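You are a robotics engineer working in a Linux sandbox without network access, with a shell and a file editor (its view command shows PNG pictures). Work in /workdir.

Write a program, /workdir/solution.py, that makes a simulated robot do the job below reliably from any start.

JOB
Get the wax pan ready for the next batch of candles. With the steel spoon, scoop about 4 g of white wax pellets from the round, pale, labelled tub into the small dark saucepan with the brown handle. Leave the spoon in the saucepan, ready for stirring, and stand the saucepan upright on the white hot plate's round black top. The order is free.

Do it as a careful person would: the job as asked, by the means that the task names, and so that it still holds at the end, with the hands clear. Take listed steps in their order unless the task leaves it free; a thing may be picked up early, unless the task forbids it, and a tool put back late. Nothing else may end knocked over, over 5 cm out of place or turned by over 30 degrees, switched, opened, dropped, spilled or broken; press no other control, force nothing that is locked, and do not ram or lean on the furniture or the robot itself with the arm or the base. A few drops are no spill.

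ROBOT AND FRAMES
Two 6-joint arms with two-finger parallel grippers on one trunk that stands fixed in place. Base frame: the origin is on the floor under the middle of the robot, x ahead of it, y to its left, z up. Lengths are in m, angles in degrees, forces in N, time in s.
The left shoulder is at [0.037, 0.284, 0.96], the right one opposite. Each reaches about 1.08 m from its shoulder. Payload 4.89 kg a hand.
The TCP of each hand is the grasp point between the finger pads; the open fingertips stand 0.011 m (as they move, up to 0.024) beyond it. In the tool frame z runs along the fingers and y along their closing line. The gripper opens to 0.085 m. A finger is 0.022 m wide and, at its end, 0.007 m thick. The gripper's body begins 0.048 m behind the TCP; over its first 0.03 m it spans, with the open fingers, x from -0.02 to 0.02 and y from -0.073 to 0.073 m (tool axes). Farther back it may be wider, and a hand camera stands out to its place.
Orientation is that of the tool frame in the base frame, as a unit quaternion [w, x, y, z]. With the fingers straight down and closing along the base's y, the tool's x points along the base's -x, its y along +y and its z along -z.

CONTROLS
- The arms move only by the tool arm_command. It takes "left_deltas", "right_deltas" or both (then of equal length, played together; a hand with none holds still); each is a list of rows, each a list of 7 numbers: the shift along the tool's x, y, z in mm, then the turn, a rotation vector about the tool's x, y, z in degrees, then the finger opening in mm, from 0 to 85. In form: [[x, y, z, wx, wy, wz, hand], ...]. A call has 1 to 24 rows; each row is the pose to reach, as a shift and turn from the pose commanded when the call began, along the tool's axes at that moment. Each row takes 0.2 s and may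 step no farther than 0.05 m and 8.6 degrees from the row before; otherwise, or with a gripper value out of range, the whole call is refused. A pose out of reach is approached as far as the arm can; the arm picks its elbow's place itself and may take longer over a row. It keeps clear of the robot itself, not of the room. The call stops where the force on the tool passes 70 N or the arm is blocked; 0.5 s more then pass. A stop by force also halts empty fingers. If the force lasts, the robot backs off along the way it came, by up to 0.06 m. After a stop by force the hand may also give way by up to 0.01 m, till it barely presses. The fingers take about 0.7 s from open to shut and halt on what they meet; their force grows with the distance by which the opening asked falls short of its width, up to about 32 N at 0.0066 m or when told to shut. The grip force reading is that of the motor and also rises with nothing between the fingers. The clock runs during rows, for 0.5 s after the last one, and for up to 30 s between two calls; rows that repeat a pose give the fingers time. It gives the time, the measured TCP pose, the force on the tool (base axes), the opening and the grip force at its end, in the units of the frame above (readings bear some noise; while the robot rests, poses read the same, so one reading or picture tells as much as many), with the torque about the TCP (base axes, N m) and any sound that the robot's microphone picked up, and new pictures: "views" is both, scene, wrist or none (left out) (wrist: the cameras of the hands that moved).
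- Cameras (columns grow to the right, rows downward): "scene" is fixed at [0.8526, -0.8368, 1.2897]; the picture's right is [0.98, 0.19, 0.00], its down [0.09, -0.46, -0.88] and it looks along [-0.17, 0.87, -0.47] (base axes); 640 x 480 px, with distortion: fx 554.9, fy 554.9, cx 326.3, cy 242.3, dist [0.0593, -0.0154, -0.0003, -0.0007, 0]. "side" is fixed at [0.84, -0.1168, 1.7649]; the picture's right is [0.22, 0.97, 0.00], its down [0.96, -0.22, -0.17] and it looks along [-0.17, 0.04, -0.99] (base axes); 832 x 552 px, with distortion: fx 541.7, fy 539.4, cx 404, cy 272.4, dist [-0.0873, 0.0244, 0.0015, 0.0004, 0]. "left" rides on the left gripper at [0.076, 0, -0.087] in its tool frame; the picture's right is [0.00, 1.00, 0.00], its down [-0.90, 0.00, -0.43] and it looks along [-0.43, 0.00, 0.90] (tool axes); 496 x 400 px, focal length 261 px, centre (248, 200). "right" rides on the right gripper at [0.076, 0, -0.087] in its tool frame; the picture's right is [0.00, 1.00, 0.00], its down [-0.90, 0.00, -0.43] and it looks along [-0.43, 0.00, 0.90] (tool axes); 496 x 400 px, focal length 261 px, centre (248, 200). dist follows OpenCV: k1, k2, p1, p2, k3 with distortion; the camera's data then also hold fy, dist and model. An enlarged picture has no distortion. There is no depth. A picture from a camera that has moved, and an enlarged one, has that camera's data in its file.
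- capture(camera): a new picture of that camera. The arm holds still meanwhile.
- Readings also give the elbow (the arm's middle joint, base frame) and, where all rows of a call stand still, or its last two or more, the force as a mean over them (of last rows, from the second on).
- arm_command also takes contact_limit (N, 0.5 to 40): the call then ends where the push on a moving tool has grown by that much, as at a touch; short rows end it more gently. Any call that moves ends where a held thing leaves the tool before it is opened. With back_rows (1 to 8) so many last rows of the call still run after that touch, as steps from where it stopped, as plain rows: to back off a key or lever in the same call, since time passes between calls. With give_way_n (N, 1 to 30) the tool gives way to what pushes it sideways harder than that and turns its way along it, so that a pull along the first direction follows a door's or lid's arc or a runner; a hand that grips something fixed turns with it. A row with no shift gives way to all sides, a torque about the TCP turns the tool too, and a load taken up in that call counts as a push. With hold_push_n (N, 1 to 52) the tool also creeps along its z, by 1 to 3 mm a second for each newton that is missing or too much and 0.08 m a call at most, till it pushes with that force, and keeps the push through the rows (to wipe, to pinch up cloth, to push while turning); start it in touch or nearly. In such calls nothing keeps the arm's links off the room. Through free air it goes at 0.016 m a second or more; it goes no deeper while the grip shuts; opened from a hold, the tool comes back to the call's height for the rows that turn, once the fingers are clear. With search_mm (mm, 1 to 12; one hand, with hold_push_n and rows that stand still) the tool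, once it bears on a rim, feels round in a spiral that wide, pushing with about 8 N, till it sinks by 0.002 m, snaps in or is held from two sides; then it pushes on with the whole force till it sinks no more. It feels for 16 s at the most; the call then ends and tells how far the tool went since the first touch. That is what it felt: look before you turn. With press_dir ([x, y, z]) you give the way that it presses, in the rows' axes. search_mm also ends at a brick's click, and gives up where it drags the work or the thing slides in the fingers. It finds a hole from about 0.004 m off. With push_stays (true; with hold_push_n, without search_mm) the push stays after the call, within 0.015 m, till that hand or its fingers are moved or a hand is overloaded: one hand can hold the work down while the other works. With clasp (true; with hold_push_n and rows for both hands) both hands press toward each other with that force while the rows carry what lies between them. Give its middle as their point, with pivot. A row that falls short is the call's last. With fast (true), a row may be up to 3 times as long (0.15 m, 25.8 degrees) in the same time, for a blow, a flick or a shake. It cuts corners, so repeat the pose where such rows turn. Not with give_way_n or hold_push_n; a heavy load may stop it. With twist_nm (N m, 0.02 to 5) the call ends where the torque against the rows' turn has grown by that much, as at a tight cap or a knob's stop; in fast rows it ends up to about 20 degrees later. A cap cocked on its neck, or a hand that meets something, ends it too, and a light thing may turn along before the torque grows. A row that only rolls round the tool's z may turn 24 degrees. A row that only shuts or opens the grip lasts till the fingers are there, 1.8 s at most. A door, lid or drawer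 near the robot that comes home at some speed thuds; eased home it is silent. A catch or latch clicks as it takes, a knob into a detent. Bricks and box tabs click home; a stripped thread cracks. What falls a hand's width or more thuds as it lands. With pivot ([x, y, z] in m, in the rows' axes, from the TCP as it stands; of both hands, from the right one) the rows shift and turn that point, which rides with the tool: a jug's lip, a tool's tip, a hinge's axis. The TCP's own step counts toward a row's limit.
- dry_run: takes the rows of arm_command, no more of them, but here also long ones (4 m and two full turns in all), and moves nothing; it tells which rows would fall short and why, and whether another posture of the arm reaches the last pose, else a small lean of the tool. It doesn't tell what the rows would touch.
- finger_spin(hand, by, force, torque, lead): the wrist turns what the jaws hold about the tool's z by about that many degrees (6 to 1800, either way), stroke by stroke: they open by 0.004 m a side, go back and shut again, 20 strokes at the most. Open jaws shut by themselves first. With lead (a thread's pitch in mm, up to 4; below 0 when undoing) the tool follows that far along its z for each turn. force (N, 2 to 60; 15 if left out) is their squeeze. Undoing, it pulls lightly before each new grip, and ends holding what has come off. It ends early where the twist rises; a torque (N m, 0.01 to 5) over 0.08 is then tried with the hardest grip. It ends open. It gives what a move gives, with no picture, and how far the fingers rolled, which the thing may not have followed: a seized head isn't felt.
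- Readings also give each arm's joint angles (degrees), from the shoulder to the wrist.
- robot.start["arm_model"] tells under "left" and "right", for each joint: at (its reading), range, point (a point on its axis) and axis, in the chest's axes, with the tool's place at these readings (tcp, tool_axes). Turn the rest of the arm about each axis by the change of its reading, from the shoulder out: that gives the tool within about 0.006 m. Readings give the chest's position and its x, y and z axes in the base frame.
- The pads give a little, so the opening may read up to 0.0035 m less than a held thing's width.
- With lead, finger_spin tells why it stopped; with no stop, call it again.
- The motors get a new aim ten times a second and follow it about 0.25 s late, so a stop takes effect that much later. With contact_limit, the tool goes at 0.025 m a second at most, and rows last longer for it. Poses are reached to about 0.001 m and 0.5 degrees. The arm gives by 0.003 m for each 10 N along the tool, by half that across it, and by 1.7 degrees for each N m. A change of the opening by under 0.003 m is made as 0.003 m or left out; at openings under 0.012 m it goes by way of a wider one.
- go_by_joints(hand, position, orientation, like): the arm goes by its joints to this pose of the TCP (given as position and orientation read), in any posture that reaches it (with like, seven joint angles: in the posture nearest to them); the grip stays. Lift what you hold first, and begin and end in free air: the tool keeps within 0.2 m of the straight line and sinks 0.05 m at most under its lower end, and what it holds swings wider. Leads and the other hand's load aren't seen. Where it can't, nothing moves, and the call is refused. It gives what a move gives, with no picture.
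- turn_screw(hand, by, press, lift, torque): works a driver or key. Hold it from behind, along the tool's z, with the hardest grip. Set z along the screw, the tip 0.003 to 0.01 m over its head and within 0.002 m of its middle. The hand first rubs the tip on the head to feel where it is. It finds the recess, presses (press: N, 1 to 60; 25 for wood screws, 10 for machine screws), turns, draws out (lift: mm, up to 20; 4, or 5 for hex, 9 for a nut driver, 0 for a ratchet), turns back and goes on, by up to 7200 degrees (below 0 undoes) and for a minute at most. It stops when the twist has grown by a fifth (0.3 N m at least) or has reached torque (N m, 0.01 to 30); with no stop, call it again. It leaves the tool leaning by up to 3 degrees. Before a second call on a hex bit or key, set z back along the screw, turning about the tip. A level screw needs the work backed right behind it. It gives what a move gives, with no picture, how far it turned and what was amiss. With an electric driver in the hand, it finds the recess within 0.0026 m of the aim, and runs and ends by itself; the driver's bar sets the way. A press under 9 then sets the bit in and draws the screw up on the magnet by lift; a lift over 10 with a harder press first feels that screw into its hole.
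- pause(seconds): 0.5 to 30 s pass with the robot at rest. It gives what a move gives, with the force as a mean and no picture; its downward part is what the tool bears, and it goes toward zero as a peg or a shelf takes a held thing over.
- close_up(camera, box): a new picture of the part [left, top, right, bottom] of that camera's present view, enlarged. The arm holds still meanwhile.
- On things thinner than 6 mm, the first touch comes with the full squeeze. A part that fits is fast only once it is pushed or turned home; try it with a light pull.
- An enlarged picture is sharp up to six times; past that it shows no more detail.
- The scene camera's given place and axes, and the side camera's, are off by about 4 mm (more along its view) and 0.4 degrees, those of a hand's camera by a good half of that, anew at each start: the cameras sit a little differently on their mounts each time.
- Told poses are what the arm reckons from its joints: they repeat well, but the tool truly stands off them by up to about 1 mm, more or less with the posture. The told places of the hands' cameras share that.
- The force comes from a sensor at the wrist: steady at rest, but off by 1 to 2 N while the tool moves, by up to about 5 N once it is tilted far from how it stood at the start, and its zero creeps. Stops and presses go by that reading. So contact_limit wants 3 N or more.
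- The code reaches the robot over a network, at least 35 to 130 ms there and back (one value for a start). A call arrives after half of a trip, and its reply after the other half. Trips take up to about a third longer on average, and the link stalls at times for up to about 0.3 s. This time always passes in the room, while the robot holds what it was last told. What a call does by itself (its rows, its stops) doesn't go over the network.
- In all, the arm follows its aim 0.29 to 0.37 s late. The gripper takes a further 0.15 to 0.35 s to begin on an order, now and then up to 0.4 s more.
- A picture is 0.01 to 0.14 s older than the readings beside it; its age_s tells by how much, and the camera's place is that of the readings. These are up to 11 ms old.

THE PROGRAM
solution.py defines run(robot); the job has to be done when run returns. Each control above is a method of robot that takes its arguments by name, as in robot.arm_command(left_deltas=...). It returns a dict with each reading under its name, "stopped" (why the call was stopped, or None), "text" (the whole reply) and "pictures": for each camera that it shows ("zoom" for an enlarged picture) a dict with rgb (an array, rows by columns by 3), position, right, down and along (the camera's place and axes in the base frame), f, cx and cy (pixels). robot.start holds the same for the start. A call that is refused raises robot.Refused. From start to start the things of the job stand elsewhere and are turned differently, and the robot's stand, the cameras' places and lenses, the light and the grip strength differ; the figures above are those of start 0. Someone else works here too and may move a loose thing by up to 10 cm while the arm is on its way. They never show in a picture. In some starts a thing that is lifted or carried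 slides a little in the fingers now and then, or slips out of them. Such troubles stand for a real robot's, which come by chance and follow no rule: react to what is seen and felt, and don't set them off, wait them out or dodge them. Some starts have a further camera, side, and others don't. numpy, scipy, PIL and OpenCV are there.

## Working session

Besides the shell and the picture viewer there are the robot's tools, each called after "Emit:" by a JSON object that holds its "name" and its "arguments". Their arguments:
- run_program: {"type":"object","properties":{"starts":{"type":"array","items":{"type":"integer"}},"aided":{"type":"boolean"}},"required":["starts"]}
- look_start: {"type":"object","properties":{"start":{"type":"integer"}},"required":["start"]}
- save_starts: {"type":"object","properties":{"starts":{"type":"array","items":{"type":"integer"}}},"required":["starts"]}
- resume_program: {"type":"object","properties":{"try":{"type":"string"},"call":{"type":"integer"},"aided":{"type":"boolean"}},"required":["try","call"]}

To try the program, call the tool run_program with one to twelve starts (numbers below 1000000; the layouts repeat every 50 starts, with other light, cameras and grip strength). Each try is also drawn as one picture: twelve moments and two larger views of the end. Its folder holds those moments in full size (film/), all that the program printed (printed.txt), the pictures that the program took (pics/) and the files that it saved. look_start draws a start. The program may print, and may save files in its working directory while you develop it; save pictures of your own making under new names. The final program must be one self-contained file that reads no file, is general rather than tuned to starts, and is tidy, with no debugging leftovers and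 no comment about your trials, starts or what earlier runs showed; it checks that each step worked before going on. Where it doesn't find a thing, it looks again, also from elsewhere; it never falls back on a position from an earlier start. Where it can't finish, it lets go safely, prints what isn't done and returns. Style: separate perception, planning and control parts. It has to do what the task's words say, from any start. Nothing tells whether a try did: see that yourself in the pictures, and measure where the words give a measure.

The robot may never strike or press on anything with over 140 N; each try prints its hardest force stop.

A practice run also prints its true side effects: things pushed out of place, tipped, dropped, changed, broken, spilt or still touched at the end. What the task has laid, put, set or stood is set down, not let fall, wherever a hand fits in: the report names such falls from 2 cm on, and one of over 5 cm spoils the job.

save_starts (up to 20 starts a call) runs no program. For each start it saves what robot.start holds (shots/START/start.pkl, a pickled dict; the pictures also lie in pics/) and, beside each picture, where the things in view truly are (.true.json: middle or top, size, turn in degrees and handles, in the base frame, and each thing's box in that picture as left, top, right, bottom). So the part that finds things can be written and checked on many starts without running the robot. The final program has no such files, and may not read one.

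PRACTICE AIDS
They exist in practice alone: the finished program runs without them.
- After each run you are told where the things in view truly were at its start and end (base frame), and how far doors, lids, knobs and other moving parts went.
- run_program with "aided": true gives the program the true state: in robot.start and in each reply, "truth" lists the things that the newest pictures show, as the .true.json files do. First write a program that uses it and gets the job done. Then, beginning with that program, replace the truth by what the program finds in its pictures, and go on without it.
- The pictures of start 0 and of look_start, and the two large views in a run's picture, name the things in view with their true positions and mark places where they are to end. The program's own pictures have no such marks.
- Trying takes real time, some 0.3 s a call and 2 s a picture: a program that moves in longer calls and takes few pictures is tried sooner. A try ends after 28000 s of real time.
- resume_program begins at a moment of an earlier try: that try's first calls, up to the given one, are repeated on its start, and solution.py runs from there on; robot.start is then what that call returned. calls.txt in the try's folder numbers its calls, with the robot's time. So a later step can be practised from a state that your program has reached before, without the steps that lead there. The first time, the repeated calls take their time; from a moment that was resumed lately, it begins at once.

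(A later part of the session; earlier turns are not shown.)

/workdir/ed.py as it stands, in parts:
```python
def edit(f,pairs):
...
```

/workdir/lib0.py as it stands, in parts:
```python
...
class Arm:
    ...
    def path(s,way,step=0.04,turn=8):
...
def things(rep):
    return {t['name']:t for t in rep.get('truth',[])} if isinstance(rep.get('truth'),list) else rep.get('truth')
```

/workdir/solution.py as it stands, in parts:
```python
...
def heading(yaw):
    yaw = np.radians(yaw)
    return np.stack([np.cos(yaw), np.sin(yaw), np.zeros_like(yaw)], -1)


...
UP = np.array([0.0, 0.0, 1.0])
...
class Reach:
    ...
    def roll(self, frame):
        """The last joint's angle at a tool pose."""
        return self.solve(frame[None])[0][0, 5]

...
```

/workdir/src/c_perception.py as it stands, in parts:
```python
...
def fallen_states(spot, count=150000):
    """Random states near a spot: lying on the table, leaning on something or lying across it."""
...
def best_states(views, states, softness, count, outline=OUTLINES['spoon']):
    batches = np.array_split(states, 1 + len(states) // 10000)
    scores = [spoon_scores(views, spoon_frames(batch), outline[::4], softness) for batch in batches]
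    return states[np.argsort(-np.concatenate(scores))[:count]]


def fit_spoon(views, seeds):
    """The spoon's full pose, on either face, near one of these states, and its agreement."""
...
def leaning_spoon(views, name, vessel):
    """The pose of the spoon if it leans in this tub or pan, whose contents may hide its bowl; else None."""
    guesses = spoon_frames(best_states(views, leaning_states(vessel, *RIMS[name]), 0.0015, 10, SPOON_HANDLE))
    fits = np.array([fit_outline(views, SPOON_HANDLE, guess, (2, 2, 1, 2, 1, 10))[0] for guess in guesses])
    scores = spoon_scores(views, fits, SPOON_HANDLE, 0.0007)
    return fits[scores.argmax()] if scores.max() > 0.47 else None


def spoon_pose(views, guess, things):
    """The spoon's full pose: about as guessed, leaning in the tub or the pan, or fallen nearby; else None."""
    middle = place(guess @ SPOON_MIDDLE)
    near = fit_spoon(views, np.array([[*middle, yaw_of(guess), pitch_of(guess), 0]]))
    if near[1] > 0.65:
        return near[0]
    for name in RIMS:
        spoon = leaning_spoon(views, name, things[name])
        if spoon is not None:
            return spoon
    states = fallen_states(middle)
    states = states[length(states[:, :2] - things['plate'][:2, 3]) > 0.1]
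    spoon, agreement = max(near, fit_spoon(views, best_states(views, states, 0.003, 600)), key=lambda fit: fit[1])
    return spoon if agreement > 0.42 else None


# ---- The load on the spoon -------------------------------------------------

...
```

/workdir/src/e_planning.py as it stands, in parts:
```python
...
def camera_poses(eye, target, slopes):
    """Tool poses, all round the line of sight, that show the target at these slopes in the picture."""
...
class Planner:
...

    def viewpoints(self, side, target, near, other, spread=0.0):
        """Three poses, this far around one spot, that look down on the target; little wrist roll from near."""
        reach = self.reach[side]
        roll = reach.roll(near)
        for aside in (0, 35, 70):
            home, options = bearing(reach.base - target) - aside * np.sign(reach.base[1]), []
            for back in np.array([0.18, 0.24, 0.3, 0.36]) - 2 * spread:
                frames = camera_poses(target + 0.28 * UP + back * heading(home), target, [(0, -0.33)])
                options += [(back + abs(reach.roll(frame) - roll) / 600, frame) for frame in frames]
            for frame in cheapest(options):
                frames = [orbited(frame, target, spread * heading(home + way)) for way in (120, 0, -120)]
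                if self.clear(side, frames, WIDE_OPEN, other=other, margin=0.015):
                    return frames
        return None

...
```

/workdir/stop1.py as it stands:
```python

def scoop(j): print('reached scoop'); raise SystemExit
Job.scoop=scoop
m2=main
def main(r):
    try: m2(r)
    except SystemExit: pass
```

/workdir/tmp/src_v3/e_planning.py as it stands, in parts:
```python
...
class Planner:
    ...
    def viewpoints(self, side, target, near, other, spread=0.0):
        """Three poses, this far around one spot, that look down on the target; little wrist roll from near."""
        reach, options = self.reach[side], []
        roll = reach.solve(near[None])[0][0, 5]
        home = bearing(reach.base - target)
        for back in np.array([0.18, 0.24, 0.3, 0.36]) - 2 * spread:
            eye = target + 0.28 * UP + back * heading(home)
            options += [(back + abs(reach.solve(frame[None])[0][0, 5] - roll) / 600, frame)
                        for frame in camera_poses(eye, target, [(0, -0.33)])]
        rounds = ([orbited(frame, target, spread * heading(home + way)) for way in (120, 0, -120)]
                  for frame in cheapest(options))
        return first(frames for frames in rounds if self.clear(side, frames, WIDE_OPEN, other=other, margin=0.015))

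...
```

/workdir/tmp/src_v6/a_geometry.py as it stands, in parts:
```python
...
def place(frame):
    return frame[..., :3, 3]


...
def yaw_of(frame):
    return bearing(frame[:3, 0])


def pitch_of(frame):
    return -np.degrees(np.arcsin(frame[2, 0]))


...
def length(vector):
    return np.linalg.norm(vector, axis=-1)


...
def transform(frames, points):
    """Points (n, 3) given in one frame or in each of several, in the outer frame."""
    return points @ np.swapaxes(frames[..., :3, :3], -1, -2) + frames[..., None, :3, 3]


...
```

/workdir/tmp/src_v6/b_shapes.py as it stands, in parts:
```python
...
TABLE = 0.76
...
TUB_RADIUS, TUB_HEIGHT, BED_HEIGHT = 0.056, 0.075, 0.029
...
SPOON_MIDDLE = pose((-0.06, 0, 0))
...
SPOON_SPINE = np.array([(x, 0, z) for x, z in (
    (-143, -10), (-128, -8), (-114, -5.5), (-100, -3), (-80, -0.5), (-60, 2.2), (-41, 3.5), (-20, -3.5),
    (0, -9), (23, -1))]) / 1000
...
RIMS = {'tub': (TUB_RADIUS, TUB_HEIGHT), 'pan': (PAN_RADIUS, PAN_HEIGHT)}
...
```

```bash
cd /workdir; cat src/a_geometry.py src/b_shapes.py src/f_control.py; cat smoke.py; cat smk.sh; cat dev.py; cat devrun.py
```

```text
"""Scoop about 4 g of wax pellets into the saucepan, leave the spoon in it and stand it on the hot plate.

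Parts: geometry, shapes, perception, planning, control and the job itself.
Poses are 4 x 4 matrices in the base frame; lengths are in metres, angles in degrees.
"""
from copy import copy
from itertools import product

import cv2
import numpy as np
from scipy import ndimage
from scipy.spatial.transform import Rotation


# =============================================================================
# Geometry
# =============================================================================

def pose(at=(0, 0, 0), yaw=0.0, pitch=0.0, roll=0.0):
    """A frame at a place; a positive pitch points its x axis downward."""
    frame = np.eye(4)
    frame[:3, :3] = Rotation.from_euler('ZYX', [yaw, pitch, roll], degrees=True).as_matrix()
    frame[:3, 3] = at
    return frame


def place(frame):
    return frame[..., :3, 3]


def bearing(vector):
    return np.degrees(np.arctan2(vector[1], vector[0]))


def yaw_of(frame):
    return bearing(frame[:3, 0])


def pitch_of(frame):
    return -np.degrees(np.arcsin(frame[2, 0]))


def roll_of(frame):
    return np.degrees(np.arctan2(frame[2, 1], frame[2, 2]))


def heading(yaw):
    yaw = np.radians(yaw)
    return np.stack([np.cos(yaw), np.sin(yaw), np.zeros_like(yaw)], -1)


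def wrap(angle):
    return (angle + 180) % 360 - 180


def length(vector):
    return np.linalg.norm(vector, axis=-1)


def unit(vector):
    return vector / np.maximum(length(vector), 1e-12)[..., None]


def dot(a, b):
    return np.sum(a * b, -1)


def inverse(frame):
    return np.linalg.inv(frame)


def transform(frames, points):
    """Points (n, 3) given in one frame or in each of several, in the outer frame."""
    return points @ np.swapaxes(frames[..., :3, :3], -1, -2) + frames[..., None, :3, 3]


def shifted(frame, by):
    return pose(by) @ frame


def raised(frame, by):
    return shifted(frame, (0, 0, by))


def backed(tool, by):
    """A tool's pose after drawing back along its fingers."""
    return tool @ pose((0, 0, -by))


def swung(frame, about, by):
    """The frame after a turn about the upright through a point."""
    return pose(about, by) @ shifted(frame, -about)


def turn_between(a, b):
    """Rotation vector (degrees) from a to b, in a's axes."""
    return Rotation.from_matrix(a[:3, :3].T @ b[:3, :3]).as_rotvec(degrees=True)


def apart(a, b):
    return length(place(a) - place(b))


def polyline(corners, step):
    """Evenly spaced points along straight lines through the corners."""
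    run = np.r_[0, np.cumsum(length(np.diff(corners, axis=0)))]
    return np.stack([np.interp(np.arange(0, run[-1], step), run, column) for column in corners.T], -1)


def through(frames, step=0.04, turn=8.0):
    """Evenly spaced poses along straight lines through the frames, the first included."""
    path = [frames[0][None]]
    for a, b in zip(frames, frames[1:]):
        spin = turn_between(a, b)
        count = max(1, int(np.ceil(max(apart(a, b) / step, length(spin) / turn))))
        share = np.linspace(0, 1, count + 1)[1:, None]
        leg = np.tile(np.eye(4), (count, 1, 1))
        leg[:, :3, :3] = a[:3, :3] @ Rotation.from_rotvec(share * spin, degrees=True).as_matrix()
        leg[:, :3, 3] = place(a) + share * (place(b) - place(a))
        path.append(leg)
    return np.concatenate(path)


# =============================================================================
# Shapes of the things and of the hand
# =============================================================================
# Tub, pan and hot plate have their frames at the middle of their undersides; the pan's x runs
# along its handle. The spoon's frame lies in the middle of the bowl's rim, x toward the tip.

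TABLE = 0.76
UP = np.array([0.0, 0.0, 1.0])
DOWN = pose(pitch=180)

TUB_RADIUS, TUB_HEIGHT, BED_HEIGHT = 0.056, 0.075, 0.029
PAN_RADIUS, PAN_HEIGHT, MELT_HEIGHT = 0.049, 0.055, 0.037
PLATE_RADIUS, PLATE_HEIGHT = 0.055, 0.066

BOWL_LENGTH, BOWL_WIDTH, BOWL_DEPTH = 0.051, 0.041, 0.009
SPOON_TIP = pose((BOWL_LENGTH / 2, 0, 0))
SPOON_MIDDLE = pose((-0.06, 0, 0))
SPOON_PINCH = np.array([-0.11, 0, 0])
SPOON_LIE = pose((0, 0, 0.0115))
# The spoon's edge from the handle's end to the tip: x, half width, z.
SPOON_EDGE = np.array([
    (-146, 2, -10.5), (-137, 4, -9.5), (-100, 6, -3), (-60, 7.1, 2.2), (-41, 5.4, 3.5), (-30, 6.5, 1.3),
    (-24.9, 7.9, 0), (-23, 10.6, 0), (-20.4, 13.5, 0), (-17.1, 16, 0), (-13.5, 17.9, 0), (-9.8, 19.2, 0),
    (-5.9, 20.1, 0), (0, 20.4, 0), (6, 19.7, 0), (9.9, 18.7, 0), (13.5, 17.1, 0), (17, 15, 0), (20, 12.4, 0),
    (22.4, 9.1, 0), (24.2, 5.5, 0), (25.2, 1, 0)]) / 1000
SPOON_SPINE = np.array([(x, 0, z) for x, z in (
    (-143, -10), (-128, -8), (-114, -5.5), (-100, -3), (-80, -0.5), (-60, 2.2), (-41, 3.5), (-20, -3.5),
    (0, -9), (23, -1))]) / 1000

CAMERA = pose((0.076, 0, -0.087))
CAMERA_AXES = np.array([[0, 1, 0], [-0.9026, 0, -0.4305], [-0.4305, 0, 0.9026]])
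FINGER_LINE = 0.07  # below this slope a hand camera sees its own fingers


def handle_point(radius):
    """The middle of the pan's handle at this distance from the pan's axis."""
    return np.array([radius, 0, 0.0455 + 0.11 * (radius - 0.068)])


def circle(radius, height, count=90):
    return radius * heading(np.linspace(0, 360, count, endpoint=False)) + height * UP


def face_down(spoon):
    return spoon[2, 2] < 0


def lying_at(spot):
    """The pose of a spoon that lies on the table with its middle under a spot."""
    return pose((*spot[:2], TABLE)) @ SPOON_LIE @ inverse(SPOON_MIDDLE)


def spoon_outline(start=-0.144):
    """Closed outline of the spoon from this x on, counter-clockwise seen from above."""
    side = polyline(SPOON_EDGE, 0.002)
    side = side[side[:, 0] >= start]
    return np.concatenate([side * (1, -1, 1), side[::-1]])


def plate_outline():
    """The hot plate's black disc, seen along x: its lower edge in front, its upper edge behind."""
    points = circle(PLATE_RADIUS, PLATE_HEIGHT)
    points[:, 2] -= np.interp(points[:, 0], (-0.008, 0.008), (0.01, 0.0015))
    return points


def pad_outline(gap):
    """The edges of the finger pads that a hand's own camera sees, in the tool frame."""
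    corners = np.array([(-11, 0, -14), (-11, 0, 10.6), (11, 0, 10.6), (11, 6.8, 10.6), (11, 6.8, -26.6),
                        (11, 1.3, -26.6), (11, 1.3, 5)]) / 1000
    pad = polyline(corners + (0, gap / 2, 0), 0.001)
    return np.concatenate([pad, pad * (1, -1, 1)])


OUTLINES = {
    'tub': circle(TUB_RADIUS, TUB_HEIGHT),
    'pan': circle(PAN_RADIUS, PAN_HEIGHT - 0.0015),
    'plate': plate_outline(),
    'spoon': spoon_outline(),
}
SPOON_HANDLE = OUTLINES['spoon'][OUTLINES['spoon'][:, 0] < -0.05]
RIMS = {'tub': (TUB_RADIUS, TUB_HEIGHT), 'pan': (PAN_RADIUS, PAN_HEIGHT)}


def hand_balls(opening):
    """Balls (x, y, z, radius) that cover the hand and its camera, in the tool frame."""
    half = opening / 2
    side = [(0, half + 0.003, 0.008, 0.011), (0, half + 0.006, -0.012, 0.013), (0, half + 0.016, -0.03, 0.016),
            (0, 0.038 + half / 2, -0.048, 0.015), (0, 0.053 + half / 8, -0.07, 0.017), (0, 0.036, -0.088, 0.02),
            (-0.053, 0.013, -0.097, 0.024)]
    middle = [(0, 0, -0.075, 0.03), (0, 0, -0.11, 0.04), (0, 0, -0.15, 0.042), (0, 0, -0.195, 0.045),
              (0.082, 0, -0.1, 0.03), (0.055, 0, -0.125, 0.018)]
    return np.concatenate([side, np.multiply(side, (1, -1, 1, 1)), middle])


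# =============================================================================
# Control
# =============================================================================

SLIPPED = 'the held thing left'


class Stuck(Exception):
    """The job can't go on."""


class Setback(Exception):
    """A thing isn't where it was thought to be: moved, missed or dropped, maybe near a known spot."""

    def __init__(self, name, what, near=None):
        super().__init__(f'The {name} {what}')
        self.name, self.near = name, near


class Arm:
    """One arm: follows paths of tool poses and takes pictures with its camera."""

    def __init__(self, robot, side, arms):
        self.robot, self.side, self.arms = robot, side, arms
        self.picture = robot.start['pictures'][side]
        self.holding = None
        self.read(robot.start)
        self.opening = min(self.gap, WIDE_OPEN)
        self.mount = mount_offset(self.picture, self.gap)

    @property
    def other(self):
        return self.arms[OTHER[self.side]]

    def read(self, reply):
        self.pose = pose(reply[self.side + '_position'])
        self.pose[:3, :3] = Rotation.from_quat(np.roll(reply[self.side + '_orientation'], -1)).as_matrix()
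        self.gap = reply[self.side + '_opening']

    def ahead(self, by):
        return place(backed(self.pose, -by))

    def send(self, frames, **options):
        """One call that takes the tool through the frames. Returns why it was stopped, if it was."""
        rows = [np.r_[1000 * place(inverse(self.pose) @ frame), turn_between(self.pose, frame),
                      1000 * self.opening].tolist() for frame in frames]
        reply = self.robot.arm_command(**{self.side + '_deltas': rows}, **options)
        for arm in (self, self.other):
            arm.read(reply)
            if arm.holding and (arm.gap < 0.0002 or f'{arm.side} hand): {SLIPPED}' in str(reply['stopped'])):
                lost, arm.holding = arm.holding, None
                raise Setback(lost, 'slipped out of the fingers', arm.ahead(0.06))
        return reply['stopped']

    def follow(self, path, **options):
        """Run a path. Returns False if a touch ended it, which contact_limit has to allow."""
        path = list(path)
        if len(path) > 1 and self.is_at(path[0]):
            path.pop(0)
        while path:
            path = list(through([self.pose] + path, 0.049, 8.5)[1:])
            frames, path = path[:24], path[24:]
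            stopped = self.send(frames, **options)
            if SLIPPED in str(stopped):  # late news of a loss that is already being dealt with
                stopped = self.send(frames[apart(np.array(frames), self.pose).argmin():], **options)
            if stopped and 'contact_limit' in options:
                return False
            if stopped or not self.is_at(frames[-1], 0.012, 4):
                raise Stuck(f'the {self.side} arm was held up ({stopped or "it fell short"})')
        return True

    def is_at(self, frame, distance=0.002, angle=1.0):
        return apart(self.pose, frame) < distance and length(turn_between(self.pose, frame)) < angle

    def straight(self, goal, step=0.03, turn=8.0, **options):
        return self.follow(through([self.pose, goal], step, turn), **options)

    def feel(self, goal, force=4.0):
        """Go slowly toward the goal. Returns whether a touch ended the move."""
        return not self.straight(goal, 0.003, contact_limit=force)

    def grip(self, opening):
        self.opening, self.holding = opening, None
        self.send([self.pose] * 2)

    def view(self, picture):
        return View(picture, offset=self.pose[:3, :3] @ self.mount)

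    def look(self):
        return self.view(self.robot.capture(camera=self.side)['pictures'][self.side])

    def close_up(self, point, width):
        """An enlarged picture that is this wide at the point, taken once the arm has come to rest."""
        self.send([self.pose])
        x, y, depth = CAMERA_AXES @ transform(inverse(self.pose @ CAMERA), point[None])[0]
        size = np.array(self.picture['rgb'].shape[1::-1])
        half = size / size[0] * min(self.picture['f'] * width / depth, size[0]) / 2
        middle = np.array([x, y]) * self.picture['f'] / depth + (self.picture['cx'], self.picture['cy'])
        middle = np.clip(middle, half, size - half)
        box = np.r_[middle - half, middle + half].astype(int).tolist()
        return self.view(self.robot.close_up(camera=self.side, box=box)['pictures']['zoom'])


import mock,dev,random,os,sys,time
from t_plan import fake_table
ROLL=int(sys.argv[3]) if len(sys.argv)>3 else -13
J0=float(os.environ.get('JIT',0)); SEED=int(os.environ.get('SEED',0))
code=open('/workdir/solution.py').read(); head,sep,tail=code.partition('# ---- development wrapper')
for s in range(int(sys.argv[1]),int(sys.argv[2])):
    os.chdir('/workdir'); random.seed(s+100*SEED); m=mock.Mock(s); T=dev.true_frames(m.t); T['spoon']=T['spoon']@dev.pose(roll=-13.5); T={k:dev.swung(dev.shifted(f,(random.gauss(0,J0),random.gauss(0,J0),0)),dev.place(f),random.gauss(0,J0*300)) for k,f in T.items()}; state=dict(load=0); ev=[]; g={}; exec(compile(head,'/workdir/solution.py','exec'),g)
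    g.update(leaning_spoon=lambda v,n,p:p,find=lambda n,v,p=None:T[n] if len(v)>1 else None,table_outline=lambda v:fake_table(m.t),turned_to_handle=lambda v,p:p,fit_outline=lambda v,o,g,f:(g@dev.pose(roll=ROLL*(f[5]==15)),1.0),fit_spoon=lambda v,g,a=0:(g,1),View=lambda *a,**k:type('V',(),dict(eye=dev.UP)))
    class B:
        def __init__(s,v,g,*a): s.frame=g; s.agreement=1
        def grams(s,e): return state['load']
    g['Bowl']=B; J=g['Job']
    def wrap(name,f):
        old=getattr(J,name)
        def new(j,*a): f(*a); ev.append(name[:2]); old(j,*a)
        setattr(J,name,new)
    exec(compile('\n'*head.count('\n')+sep+tail,'/workdir/solution.py','exec'),g); os.chdir('/workdir/tmp')
    wrap('scoop',lambda *a:state.update(load=4*random.uniform(0.7,1.4))); wrap('shed',lambda w:state.update(load=state['load']*random.uniform(0.8,1))); wrap('serve',lambda:state.update(load=0))
    print(s,end=' '); g['run'](m); print('    ',round(m.clock),m.calls,' '.join(ev))
cd /workdir; for a in 0 10 20 30; do OMP_NUM_THREADS=1 python smoke.py $a $((a+10)) > tmp/smk$a.txt 2>&1 & done; wait; cat tmp/smk0.txt tmp/smk[123]0.txt | grep -v "^    \|Done, with"; cat tmp/smk*0.txt | grep -c "Done, with"
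import glob,pickle,time,sys
DEBUG=[]
for f in sorted(glob.glob('/workdir/src/[a-z]_*.py')): exec(compile(open(f).read(),f,'exec'))
from truth import load
def true_frames(t):
    out={}
    if 'wax pan' in t:
        a=t['wax pan']; c=np.array(a['centre'])-0.0575*heading(a['yaw']); out['pan']=pose([c[0],c[1],c[2]-0.033],a['yaw'])
    if 'wax pellet tub' in t: out['tub']=pose([*t['wax pellet tub']['centre'][:2],TABLE])
    if 'hot plate ring' in t: out['plate']=pose([*t['hot plate ring']['top'][:2],TABLE])
    if 'steel spoon' in t:
        a=t['steel spoon']; c=np.array(a['centre'])-0.060*heading(a['yaw']); out['spoon']=pose([c[0],c[1],TABLE],a['yaw']+180)@SPOON_LIE
    return out
def pics(run):
    out=pickle.load(open(f'/workdir/runs/{run}/pics.pkl','rb'))
    for p in out: p['pic']['rgb']=cv2.imdecode(p['pic']['rgb'],1)
    return out
def draw(pic,v,pts,col=(0,0,255),im=None,k=2):
    if im is None: im=cv2.resize(pic['rgb'][...,::-1],None,fx=k,fy=k,interpolation=cv2.INTER_CUBIC)
    for u in v.project(pts)[0]: cv2.circle(im,tuple(np.int32(((u+0.5)*k-0.5)*8)),10,col,-1,cv2.LINE_AA,3)
    return im
def trace(run): return {t['n']:t for t in pickle.load(open(f'/workdir/runs/{run}/trace.pkl','rb'))}
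def tpose(t,s):
    f=pose(t[s+'_position']); f[:3,:3]=Rotation.from_quat(np.roll(t[s+'_orientation'],-1)).as_matrix(); return f
def cal_pics(run):
    P=pics(run); M={s:CAMERA_AXES@mount_offset([p['pic'] for p in P if p['cam']==s][0],0.0852) for s in OTHER}
    for p in P:
        if p['cam'] in M: q=p['pic']; q['position']=np.array(q['position'])+M[p['cam']]@np.array([q['right'],q['down'],q['along']])
    return P
def fr(f): return None if f is None else ' '.join('%.1f'%x for x in (*(place(f)*1000),*Rotation.from_matrix(f[:3,:3]).as_euler('ZYX',degrees=True)))
def unfr(s): v=list(map(float,s.split())); return pose(np.array(v[:3])/1000,*v[3:])

# ---- development wrapper
import pickle, traceback, time
T0=time.time(); CAP=9000
DEBUG=[]; TRACE=[]; LOG=[]; PICS=[]; TRUE={}
def log(*a): LOG.append(' '.join(str(np.round(x,4).tolist()) if isinstance(x,(np.ndarray,float)) else str(x) for x in a))
def true_frames(t):
    out={}
    if 'wax pan' in t:
        a=t['wax pan']; c=np.array(a['centre'])-0.0575*heading(a['yaw']); out['pan']=pose([c[0],c[1],c[2]-0.033],a['yaw'])
    if 'wax pellet tub' in t: out['tub']=pose([*t['wax pellet tub']['centre'][:2],TABLE])
    if 'hot plate ring' in t: out['plate']=pose([*t['hot plate ring']['top'][:2],TABLE])
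    if 'steel spoon' in t:
        a=t['steel spoon']; c=np.array(a['centre'])-0.060*heading(a['yaw']); out['spoon']=pose([c[0],c[1],TABLE],a['yaw']+180)@SPOON_LIE
    return out
class Spy:
    def __init__(s,robot):
        s.r=robot; s.start=dict(robot.start); s.start['pictures']={**{c:dict(rgb=np.zeros((400,496,3),np.uint8),f=260.7,cx=248,cy=200) for c in ('left','right')},**robot.start['pictures']}; s.Refused=robot.Refused; s.n=0; s.clock=0; s.note(robot.start)
    def note(s,rep):
        now={t['name']:t for t in rep.get('truth',[]) if t['name'] in ('wax pan','wax pellet tub','hot plate ring','steel spoon')}
        TRUE.update(now)
        for c,p in rep.get('pictures',{}).items():
            q=dict(p); q['rgb']=cv2.imencode('.png',p['rgb'])[1]; PICS.append(dict(call=s.n,cam=c,pic=q,truth=dict(TRUE)))
    def __getattr__(s,name):
        def call(**kw):
            if time.time()-T0>CAP: raise KeyError('real-time cap')
            rep=getattr(s.r,name)(**kw); s.n+=1; s.note(rep); s.last=rep; TRACE.append(dict(n=s.n,name=name,hand=[k[:-7] for k in kw if k.endswith('_deltas')],**{k:v for k,v in rep.items() if k.startswith(('left_','right_','clock','stopped','sound'))})); s.clock=rep.get('clock',s.clock)
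            extra=[l for l in rep['text'].split('\n') if l and not l.startswith(('left_','right_','chest','clock','pictures','picture','truth','saved')) and 'joints allow' not in l and 'as much as was asked' not in l]
            if name=='arm_command' and extra: log('   [%d t=%s]'%(s.n,rep.get('clock')),' | '.join(extra)[:260])
            return rep
        return call
def fr(f): return None if f is None else ' '.join('%.1f'%x for x in (*(place(f)*1000),*Rotation.from_matrix(f[:3,:3]).as_euler('ZYX',degrees=True)))
def hook(owner,name,after=None,before=None):
    get=(lambda:globals()[name]) if owner is None else (lambda:getattr(owner,name))
    old=get()
    def new(*a,**k):
        if before: before(*a,**k)
        r=old(*a,**k)
        if after: after(r,*a,**k)
        return r
    globals().__setitem__(name,new) if owner is None else setattr(owner,name,new)
hook(None,'fit_outline',lambda r,*a:DEBUG.append(r[1]))
hook(None,'track',lambda r,n,v,g,*a:log('  track',n,'agree %.2f'%DEBUG[-1],None if r is None else ((place(r)-place(g))*1000).round(1),'true',None if r is None or n not in true_frames(TRUE) else ((place(r)-place(true_frames(TRUE)[n]))*1000).round(1)))
hook(None,'find',lambda r,n,v,*a:log('  find',n,fr(r),'best agree %.2f'%max(DEBUG+[0]),'true',fr(true_frames(TRUE).get(n))),lambda *a:DEBUG.clear())
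for m in [m for m in vars(Job) if not m.startswith('_') and m not in ('go','stand_back','sight','undone','hover','tip_spoon','inspect','empty_spoon','pinch_faces','pinch','pan_in_hand','searches','look_from','look_down_on','leave','free_hands','make_room','work','stage_pan','dose','take_spoon')]:
    hook(Job,m,None,lambda j,*a,m=m,**k:log('[%d t=%d r=%d]'%(SPY.n,SPY.clock,time.time()-T0),m,*[x for x in a if isinstance(x,(float,str))]))
hook(Bowl,'grams',lambda r,b,e:log('  [%d] WEIGH %.2f'%(SPY.n,r)))
hook(Job,'pinch',lambda r,j,arm,*a:log('  gap',arm.gap))
hook(Arm,'feel',lambda r,arm,goal,*a:log('  feel',r,((place(arm.pose)-place(goal))*1000).round(1)))
hook(Job,'inspect',lambda r,j:log('  [%d] INSPECT a%.2f gap %.1f'%(SPY.n,r.agreement,j.right.gap*1000),fr(r.frame),'|',fr(FIRM_GRIP@inverse(j.plan.spoon_hold))))
hook(None,'fit_spoon',lambda r,*a,**k:log('  SPOON',fr(r[0]),'agree %.2f'%r[1],a[2:],'steel spoon' in TRUE and (((transform(r[0],np.array([[-0.060,0,-0.003]]))[0]-TRUE['steel spoon']['centre'])*1000).round().tolist(),TRUE['steel spoon'].get('tilt'))))
hook(None,'spoon_scores',lambda r,*a:DEBUG.append(r.max()))
hook(None,'leaning_spoon',lambda r,v,n,*a:log('  LEAN',n,fr(r),'%.2f'%DEBUG[-1]))
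hook(Job,'pan_in_hand',lambda r,j,h:log('  inhand',fr(CARRYING_GRIP@inverse(r)),'%.2f'%DEBUG[-1]))
hook(Setback,'__init__',lambda r,s,*a:log('SETBACK',*a[:2])); hook(Stuck,'__init__',lambda r,s,*a:log('STUCK',*a,[(f.name,f.lineno) for f in traceback.extract_stack()[5:-2] if f.name!='new']))
main=run
def run(robot):
    spy=Spy(robot); globals()['SPY']=spy
    try: main(spy)
    except Exception: log(traceback.format_exc()); print('CRASH',traceback.format_exc()[-200:])
    finally:
        open('log.txt','w').write('\n'.join(LOG)+'\n'); pickle.dump(PICS,open('pics.pkl','wb')); pickle.dump(TRACE,open('trace.pkl','wb'))
```

```bash
cd /workdir; ls runs | tail -5; cat runs/037*/log.txt | cut -c1-220; cat runs/036*/log.txt | cut -c1-220 | head -40; cat v.py; ls *.py
```

```text
035_start6
035_start8
035_start9
036_start34
037_start34
[0 t=0 r=5] survey
  find tub 768.7 -72.7 760.0 0.0 0.0 0.0 best agree 0.84 true 768.0 -73.0 760.0 0.0 0.0 0.0
  find pan 705.4 394.1 760.0 94.0 0.0 0.0 best agree 0.92 true 708.0 394.6 760.0 94.0 0.0 0.0
  find plate 936.9 128.8 760.0 -15.8 0.0 0.0 best agree 0.98 true 939.0 127.0 760.0 0.0 0.0 0.0
  find spoon 809.9 31.9 771.5 106.1 0.0 0.0 best agree 0.78 true 811.5 28.7 771.5 102.0 0.0 0.0
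[10 t=164 r=73] locate_spoon
  find tub 769.7 -71.9 760.0 0.0 0.0 0.0 best agree 0.85 true 768.0 -73.0 760.0 0.0 0.0 0.0
  find pan None best agree 0.26 true 708.0 394.6 760.0 94.0 0.0 0.0
  SPOON 811.7 29.2 762.2 102.2 4.2 -179.7 agree 0.40 () ([0.0, 1.0, -0.0], 175)
  LEAN tub None 0.16
  LEAN pan None 0.00
  SPOON 896.1 7.0 883.4 -82.3 -34.9 157.7 agree 0.56 () ([67.0, 87.0, 81.0], 175)
STUCK found no way to get hold of the spoon [('run', 1800), ('work', 1344), ('take_spoon', 1485), ('needed', 1318)]
[16 t=192 r=141] let_go
[0 t=0 r=312] survey
  find tub 768.6 -72.4 760.0 0.0 0.0 0.0 best agree 0.83 true 768.0 -73.0 760.0 0.0 0.0 0.0
  find pan 705.1 394.1 760.0 94.1 0.0 0.0 best agree 0.92 true 708.0 394.6 760.0 94.0 0.0 0.0
  find plate 937.0 128.8 760.0 -15.7 0.0 0.0 best agree 0.97 true 939.0 127.0 760.0 0.0 0.0 0.0
  find spoon 835.5 -92.8 771.5 -82.2 0.0 0.0 best agree 0.45 true 811.5 28.7 771.5 102.0 0.0 0.0
[10 t=164 r=375] locate_spoon
  find tub 769.6 -72.5 760.0 0.0 0.0 0.0 best agree 0.88 true 768.0 -73.0 760.0 0.0 0.0 0.0
  find pan None best agree 0.22 true 708.0 394.6 760.0 94.0 0.0 0.0
  SPOON 837.0 -94.3 771.4 -79.4 -7.2 -150.1 agree 0.36 () ([1.0, -6.0, -4.0], 175)
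  LEAN tub None 0.10
  LEAN pan None 0.00
  SPOON 812.3 28.2 763.8 102.2 1.7 -179.3 agree 0.61 () ([1.0, -0.0, -1.0], 175)
[16 t=193 r=454] drag_spoon right
  feel True [-0.3, 0.1, 10.0]
[21 t=220 r=523] locate_spoon
  find tub 768.5 -71.5 760.0 0.0 0.0 0.0 best agree 0.86 true 768.0 -73.0 760.0 0.0 0.0 0.0
  find pan None best agree 0.33 true 708.0 394.6 760.0 94.0 0.0 0.0
  SPOON 811.3 28.7 762.6 103.1 5.2 -178.9 agree 0.69 () ([-0.0, 1.0, 1.0], 175)
[27 t=226 r=542] drag_spoon right
  feel True [-0.0, -0.2, 8.7]
[32 t=239 r=580] locate_spoon
  find tub 768.5 -71.4 760.0 0.0 0.0 0.0 best agree 0.86 true 768.0 -73.0 760.0 0.0 0.0 0.0
  find pan None best agree 0.35 true 708.0 394.6 760.0 94.0 0.0 0.0
  SPOON 811.8 28.1 762.3 103.8 4.5 -176.1 agree 0.69 () ([0.0, 1.0, 0.0], 175)
[38 t=244 r=596] drag_spoon right
  feel True [-0.5, -0.1, 9.4]
[43 t=257 r=632] locate_spoon
  find tub 768.4 -71.6 760.0 0.0 0.0 0.0 best agree 0.85 true 768.0 -73.0 760.0 0.0 0.0 0.0
  find pan None best agree 0.33 true 708.0 394.6 760.0 94.0 0.0 0.0
  SPOON 811.8 27.6 763.3 105.1 2.4 -178.0 agree 0.69 () ([-1.0, 1.0, -1.0], 175)
[49 t=263 r=652] drag_spoon right
  feel True [0.3, -0.1, 9.2]
[54 t=277 r=687] locate_spoon
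  find tub 769.7 -71.6 760.0 0.0 0.0 0.0 best agree 0.88 true 768.0 -73.0 760.0 0.0 0.0 0.0
  find pan None best agree 0.33 true 708.0 394.6 760.0 94.0 0.0 0.0
  SPOON 814.5 27.4 762.1 105.1 4.0 179.7 agree 0.51 () ([1.0, 2.0, -1.0], 175)
  LEAN tub None 0.07
  LEAN pan None 0.00
  SPOON 1025.2 73.9 769.1 5.2 9.5 -31.0 agree 0.60 () ([137.0, 99.0, 6.0], 175)
STUCK found no way to get hold of the spoon [('run', 1799), ('work', 1343), ('take_spoon', 1484), ('needed', 1317)]
import sys; sys.path.insert(0,'/workdir')
from dev import *
run=sys.argv[1]; calls=eval(sys.argv[2]); cols=int(sys.argv[3]) if len(sys.argv)>3 else 3; W=int(sys.argv[4]) if len(sys.argv)>4 else 400
P=pics(run); print([(p['call'],p['cam'][0]) for p in P][:90] if not calls else '')
ims=[]
for p in P:
    if p['call'] in calls:
        im=cv2.resize(p['pic']['rgb'][...,::-1],(W,int(W*0.8)),interpolation=cv2.INTER_AREA); cv2.putText(im,'%d %s'%(p['call'],p['cam']),(5,20),0,0.6,(0,255,0),2); ims.append(im)
if ims:
    while len(ims)%cols: ims.append(ims[0]*0)
    cv2.imwrite('/workdir/tmp/v.png',np.vstack([np.hstack(ims[i:i+cols]) for i in range(0,len(ims),cols)]))
aid.py
brief.py
cal.py
dbg.py
dev.py
devrun.py
drops.py
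ed.py
ex.py
exp1.py
exp2.py
gaps.py
geo.py
kin.py
lib0.py
m.py
mock.py
mont.py
mv.py
p1.py
p2.py
p3.py
smoke.py
solution.py
stop1.py
summ.py
t.py
t2.py
t_find.py
t_heap.py
t_job.py
t_mc.py
t_pick.py
t_plan.py
t_spoon.py
t_surv.py
t_w.py
t_w2.py
t_w3.py
tr.py
truth.py
v.py
yields.py
```

```bash
cd /workdir; python v.py 037_start34 "[11,12,13,14,15,16]" 3 496; cat t_spoon.py; grep -l "SPOON" runs/*/log.txt | wc -l; grep -h "SPOON" runs/03*/log.txt | awk '{print $9}' | sort | uniq -c | tr '\n' ' '
```

```text
from dev import *
def fr(f): return ' '.join('%.0f'%x for x in (*(place(f)*1000),yaw_of(f),pitch_of(f),roll_of(f)))
def cmp(f,t):
    c=transform(f,np.array([[-0.060,0,-0.003]]))[0]
    return 'err %s yaw %.0f tilt %.0f/%s'%(((c-t['centre'])*1000).round(),wrap(yaw_of(f)-180-t['yaw']),np.degrees(np.arccos(f[2,2])),t['tilt'])
def test(run,calls,anywhere,off=(0.03,-0.04,0),show=None):
    P=[p for p in pics(run) if p['call'] in calls]; t=P[-1]['truth']['steel spoon']; V=[View(p['pic']) for p in P]
    g=true_frames(P[-1]['truth'])['spoon']; t0=time.time()
    f,a=fit_spoon(V,shifted(g,off if anywhere else (0.004,0.004,0)),anywhere)
    print(run,calls,fr(f),'agree %.2f'%a,cmp(f,t),'%.1fs'%(time.time()-t0))
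    if show is not None: show.append(draw(P[0]['pic'],V[0],transform(f,OUTLINES['spoon'][::2]))[:520])
if __name__=='__main__':
    S=[]
    test('027_start5',(85,87),True,show=S); test('027_start5',(90,92),True,show=S); test('027_start5',(85,87,90,92),True)
    for r,c in (('028_start16',(43,45,48,50)),('028_start16',(8,10)),('028_start6',(74,76,79,81))):
        test(r,c,False); test(r,c,True)
    cv2.imwrite('tmp/v.png',np.hstack(S))
61
      1 -0.05       1 -0.06       1 -0.10       1 0.00       1 0.01       2 0.04       2 0.09       3 0.10       2 0.12       2 0.13       3 0.14       1 0.15       3 0.16       3 0.18       2 0.19       1 0.20       1 0.25       2 0.36       1 0.40       1 0.45       1 0.46       1 0.47       2 0.48       2 0.49       1 0.50       2 0.51       1 0.53       1 0.54       2 0.56       1 0.57       2 0.59       1 0.60       3 0.61       1 0.66       3 0.69       1 0.75       9 0.76       4 0.77      15 0.78      21 0.79       7 0.80       4 0.81       1 0.82       1 0.84       5 0.85      20 0.86      21 0.87      11 0.88       2 0.89 
```

View /workdir/tmp/v.png

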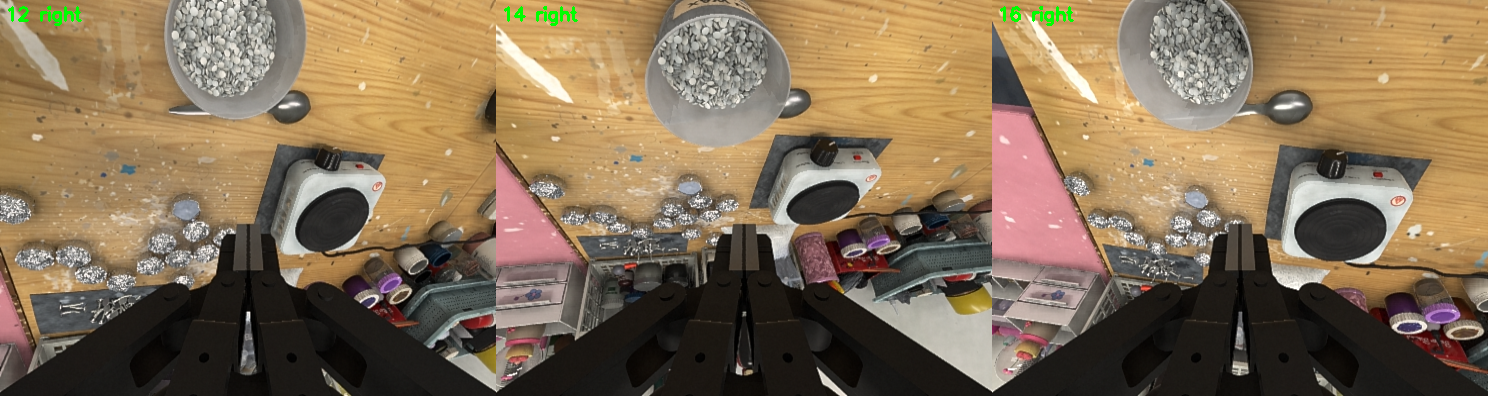

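```bash
cd /workdir; cat ed.py; cat > tmp/e1.py <<'EOF'
import sys; sys.path.insert(0,'/workdir')
from ed import edit
edit('/workdir/src/c_perception.py',[
(("def spoon_pose(views, guess, things):","# ---- The load on the spoon"),
'''def may_rest(spoon, things):
    """Whether the spoon is clear of the hot plate and borne by the table, the tub or the pan."""
    spine = transform(spoon, SPOON_SPINE)
    plate, *vessels = (length(spine[:, :2] - things[name][:2, 3]).min() for name in ('plate', *RIMS))
    return plate > 0.075 and (spine[:, 2].min() < TABLE + 0.005 or min(vessels) < TUB_RADIUS)


def spoon_pose(views, guess, things):
    """The spoon's full pose: about as guessed, leaning in the tub or the pan, or fallen nearby; else None."""
    middle = place(guess @ SPOON_MIDDLE)
    near = fit_spoon(views, np.array([[*middle, yaw_of(guess), pitch_of(guess), 0]]))
    if near[1] > 0.65:
        return near[0]
    for name in RIMS:
        spoon = leaning_spoon(views, name, things[name])
        if spoon is not None:
            return spoon
    states = fallen_states(middle)
    states = states[length(states[:, :2] - things['plate'][:2, 3]) > 0.1]
    fits = [near, fit_spoon(views, best_states(views, states, 0.003, 600))]
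    fits = [fit for fit in fits if fit[1] > 0.42 and may_rest(fit[0], things)]
    return max(fits, key=lambda fit: fit[1])[0] if fits else None


'''),
])
EOF
python tmp/e1.py; sed -n '/^def may_rest/,/^HEAP_STEP/p' src/c_perception.py | tail -12
```

```text
def edit(f,pairs):
    s=open(f).read()
    for a,b in pairs:
        if isinstance(a,tuple):
            i=s.index(a[0]); j=s.index(a[1],i); s=s[:i]+b+s[j:]
        else:
            assert a in s,a; s=s.replace(a,b)
    open(f,'w').write(s)
        if spoon is not None:
            return spoon
    states = fallen_states(middle)
    states = states[length(states[:, :2] - things['plate'][:2, 3]) > 0.1]
    fits = [near, fit_spoon(views, best_states(views, states, 0.003, 600))]
    fits = [fit for fit in fits if fit[1] > 0.42 and may_rest(fit[0], things)]
    return max(fits, key=lambda fit: fit[1])[0] if fits else None


# ---- The load on the spoon -------------------------------------------------

HEAP_STEP = 0.0004
```

```bash
cd /workdir; cat > tmp/e1.py <<'EOF'
import sys; sys.path.insert(0,'/workdir')
from ed import edit
edit('/workdir/src/e_planning.py',[
('''    def viewpoints(self, side, target, near, other, spread=0.0):
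''','''    def screened(self, target, eye):
        """How deep the line of sight to a target beside the tub or the pan cuts into their rims."""
        solids = self.solids('spoon', 'plate')
        crossings = target + np.outer((solids[:, 3] - target[2]) / (eye[2] - target[2]), eye - target)
        depths = solids[:, 2] - length(crossings[:, :2] - solids[:, :2])
        return max(0, *depths[length(target[:2] - solids[:, :2]) > 0.04])

    def viewpoints(self, side, target, near, other, spread=0.0):
'''),
('''                frames = camera_poses(target + 0.28 * UP + back * heading(home), target, [(0, -0.33)])
                options += [(back + abs(reach.roll(frame) - roll) / 600, frame) for frame in frames]
''','''                eye = target + 0.28 * UP + back * heading(home)
                options += [(back + 15 * self.screened(target, eye) + abs(reach.roll(frame) - roll) / 600, frame)
                            for frame in camera_poses(eye, target, [(0, -0.33)])]
'''),
])
edit('/workdir/smoke.py',[("fit_spoon=lambda v,g,a=0:(g,1)","spoon_pose=lambda v,g,t:g")])
EOF
python tmp/e1.py; cat src/[a-g]_*.py devrun.py > solution.py; time JIT=0.004 SEED=1 sh smk.sh; sh build.sh stop1.py
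```

```text
40
2 reached scoop
     83 44 sc
real	0m46.494s
user	1m29.717s
sys	0m1.691s
```

Emit:
{"name": "resume_program", "arguments": {"try": "035_start34", "call": 72, "aided": true}}

```text
start 34: the program ran to its end; ended at 412 s after 106 calls; force stops 0; side effects: spoon is still touched; picture: runs/038_start34/film.png
truly, at the start (base frame, m): steel spoon middle [0.883, -0.034, 0.769], turned -85.0 degrees; wax pellet tub middle [0.768, -0.073, 0.798], turned -109.0 degrees; wax pan middle [0.704, 0.452, 0.793], turned 94.0 degrees; hot plate ring top [0.939, 0.127, 0.826], turned -85.0 degrees; hot plate knob middle [0.854, 0.091, 0.792], turned to 0.0 degrees (shut 0.0, open 240.0)
truly, at the end (base frame, m): steel spoon middle [0.775, -0.135, 0.931], turned -72.0 degrees; wax pellet tub middle [0.768, -0.073, 0.798], turned -109.0 degrees; wax pan middle [0.704, 0.452, 0.793], turned 94.0 degrees; hot plate ring top [0.939, 0.127, 0.826], turned -85.0 degrees; hot plate knob middle [0.854, 0.091, 0.792], turned to -0.0 degrees (shut 0.0, open 240.0); foil mould middle [0.987, -0.259, 0.767], turned 63.0 degrees; wax-filled foil mould middle [0.97, -0.072, 0.767], turned 98.0 degrees; hot plate middle [0.934, 0.128, 0.794], turned -83.0 degrees; square felt mat middle [0.943, 0.13, 0.761], its own corners [[0.842, 0.215, 0.761], [0.86, 0.029, 0.761], [1.041, 0.046, 0.761], [1.024, 0.232, 0.761]], 100% lying open; foil mould middle [1.005, -0.051, 0.767], turned 133.0 degrees; foil mould middle [1.031, -0.095, 0.767], turned -64.0 degrees; foil mould middle [1.058, -0.201, 0.767], turned -114.0 degrees; foil mould middle [1.063, -0.242, 0.767], turned -76.0 degrees; foil mould middle [1.016, -0.003, 0.767], turned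 150.0 degrees; foil mould middle [1.062, -0.067, 0.767], turned -82.0 degrees; foil mould middle [1.077, -0.105, 0.767], turned 60.0 degrees
truly, parts that move: hot plate knob turns from 0 (shut) to 240 (open) degrees: 0 at the start, 0 to 0 on the way, -0 at the end
The spoon slipped out of the fingers; looking again.
The spoon slipped out of the fingers; looking again.
reached scoop
```

```bash
cd /workdir; cat runs/038*/log.txt | cut -c1-200
```

```text
[0 t=0 r=2] survey
  find tub 768.7 -72.8 760.0 0.0 0.0 0.0 best agree 0.84 true 768.0 -73.0 760.0 0.0 0.0 0.0
  find pan 705.4 394.1 760.0 94.0 0.0 0.0 best agree 0.92 true 708.0 394.6 760.0 94.0 0.0 0.0
  find plate 936.9 128.8 760.0 -15.8 0.0 0.0 best agree 0.98 true 939.0 127.0 760.0 0.0 0.0 0.0
  find spoon 809.9 31.9 771.5 106.1 0.0 0.0 best agree 0.78 true 811.5 28.7 771.5 102.0 0.0 0.0
[10 t=164 r=56] locate_spoon
  find tub 769.5 -72.5 760.0 0.0 0.0 0.0 best agree 0.89 true 768.0 -73.0 760.0 0.0 0.0 0.0
  find pan None best agree 0.21 true 708.0 394.6 760.0 94.0 0.0 0.0
  SPOON 812.3 28.8 764.0 102.1 1.5 -179.3 agree 0.62 () ([1.0, 0.0, -2.0], 175)
  LEAN tub None 0.10
  LEAN pan None 0.00
  SPOON 812.3 28.8 764.0 102.1 1.4 -179.4 agree 0.62 () ([1.0, 0.0, -2.0], 175)
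[16 t=192 r=112] drag_spoon right
  feel True [0.1, 0.3, 10.0]
[21 t=220 r=158] locate_spoon
  find tub 768.6 -71.4 760.0 0.0 0.0 0.0 best agree 0.87 true 768.0 -73.0 760.0 0.0 0.0 0.0
  find pan None best agree 0.23 true 708.0 394.6 760.0 94.0 0.0 0.0
  SPOON 845.2 9.3 762.6 102.4 5.3 -179.6 agree 0.82 () ([-0.0, 1.0, 1.0], 175)
[27 t=225 r=173] park_spoon right
[27 t=225 r=173] pinch_edges
  feel True [0.3, -0.7, 0.7]
  gap 0.0096
  feel False [-0.2, 0.3, 0.2]
[37 t=252 r=220] locate_spoon
  find tub None best agree 0.00 true 768.0 -73.0 760.0 0.0 0.0 0.0
  find pan None best agree 0.23 true 708.0 394.6 760.0 94.0 0.0 0.0
  SPOON 780.2 148.5 762.5 64.4 5.0 179.4 agree 0.89 () ([0.0, -0.0, 1.0], 175)
[43 t=257 r=233] hand_over
[43 t=257 r=233] pinch_edges
  track spoon agree 0.86 [-0.2, 0.5, 0.0] true [-0.3, 0.0, -9.0]
  feel True [-0.0, 0.5, 6.7]
  gap 0.014
   [52 t=280.0] stopped in row 7 (left hand): the held thing left the tool; the commanded pose is now the measured one
SETBACK spoon slipped out of the fingers
[52 t=280 r=267] recover
[53 t=281 r=270] survey
[53 t=281 r=270] locate_spoon
  find tub None best agree 0.00 true 768.0 -73.0 760.0 0.0 0.0 0.0
  find pan None best agree 0.21 true 708.0 394.6 760.0 94.0 0.0 0.0
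  SPOON 793.0 115.2 774.5 25.9 -1.7 -27.9 agree 0.10 () ([-6.0, -12.0, 0.0], 175)
  LEAN tub None 0.13
  LEAN pan None 0.00
  SPOON 779.9 149.2 762.4 56.5 4.7 179.4 agree 0.88 () ([1.0, -0.0, 0.0], 175)
[60 t=291 r=301] hand_over
[60 t=291 r=301] pinch_edges
  track spoon agree 0.86 [-0.3, 0.5, 0.0] true [0.1, -0.1, -9.1]
  feel True [-0.2, 0.3, 7.0]
  gap 0.014
   [68 t=322.0] stopped in row 7 (left hand): the held thing left the tool; the commanded pose is now the measured one
SETBACK spoon slipped out of the fingers
[68 t=322 r=347] recover
[69 t=323 r=351] survey
[69 t=323 r=351] locate_spoon
  find tub None best agree 0.00 true 768.0 -73.0 760.0 0.0 0.0 0.0
  find pan None best agree 0.38 true 708.0 394.6 760.0 94.0 0.0 0.0
  SPOON 770.7 128.6 764.1 35.1 0.2 -142.8 agree 0.35 () ([-11.0, -14.0, -3.0], 175)
  LEAN tub None 0.21
  LEAN pan None 0.00
  SPOON 777.8 147.7 762.4 43.2 4.6 179.7 agree 0.88 () ([0.0, -0.0, 0.0], 175)
[76 t=335 r=388] hand_over
[76 t=335 r=388] pinch_edges
  track spoon agree 0.87 [0.4, 0.3, 0.0] true [0.4, 0.1, -9.1]
  feel True [0.6, 0.2, 6.8]
  gap 0.014
[84 t=366 r=430] take_faces
  gap 0.0024
  track tub agree 0.90 [0.5, 0.8, 0.0] true [1.1, 2.4, 0.0]
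  [106] INSPECT a0.83 gap 2.4 756.8 -83.2 907.5 108.9 26.6 2.9 | -1.9 13.1 -0.3 7.8 0.1 -1.0
```

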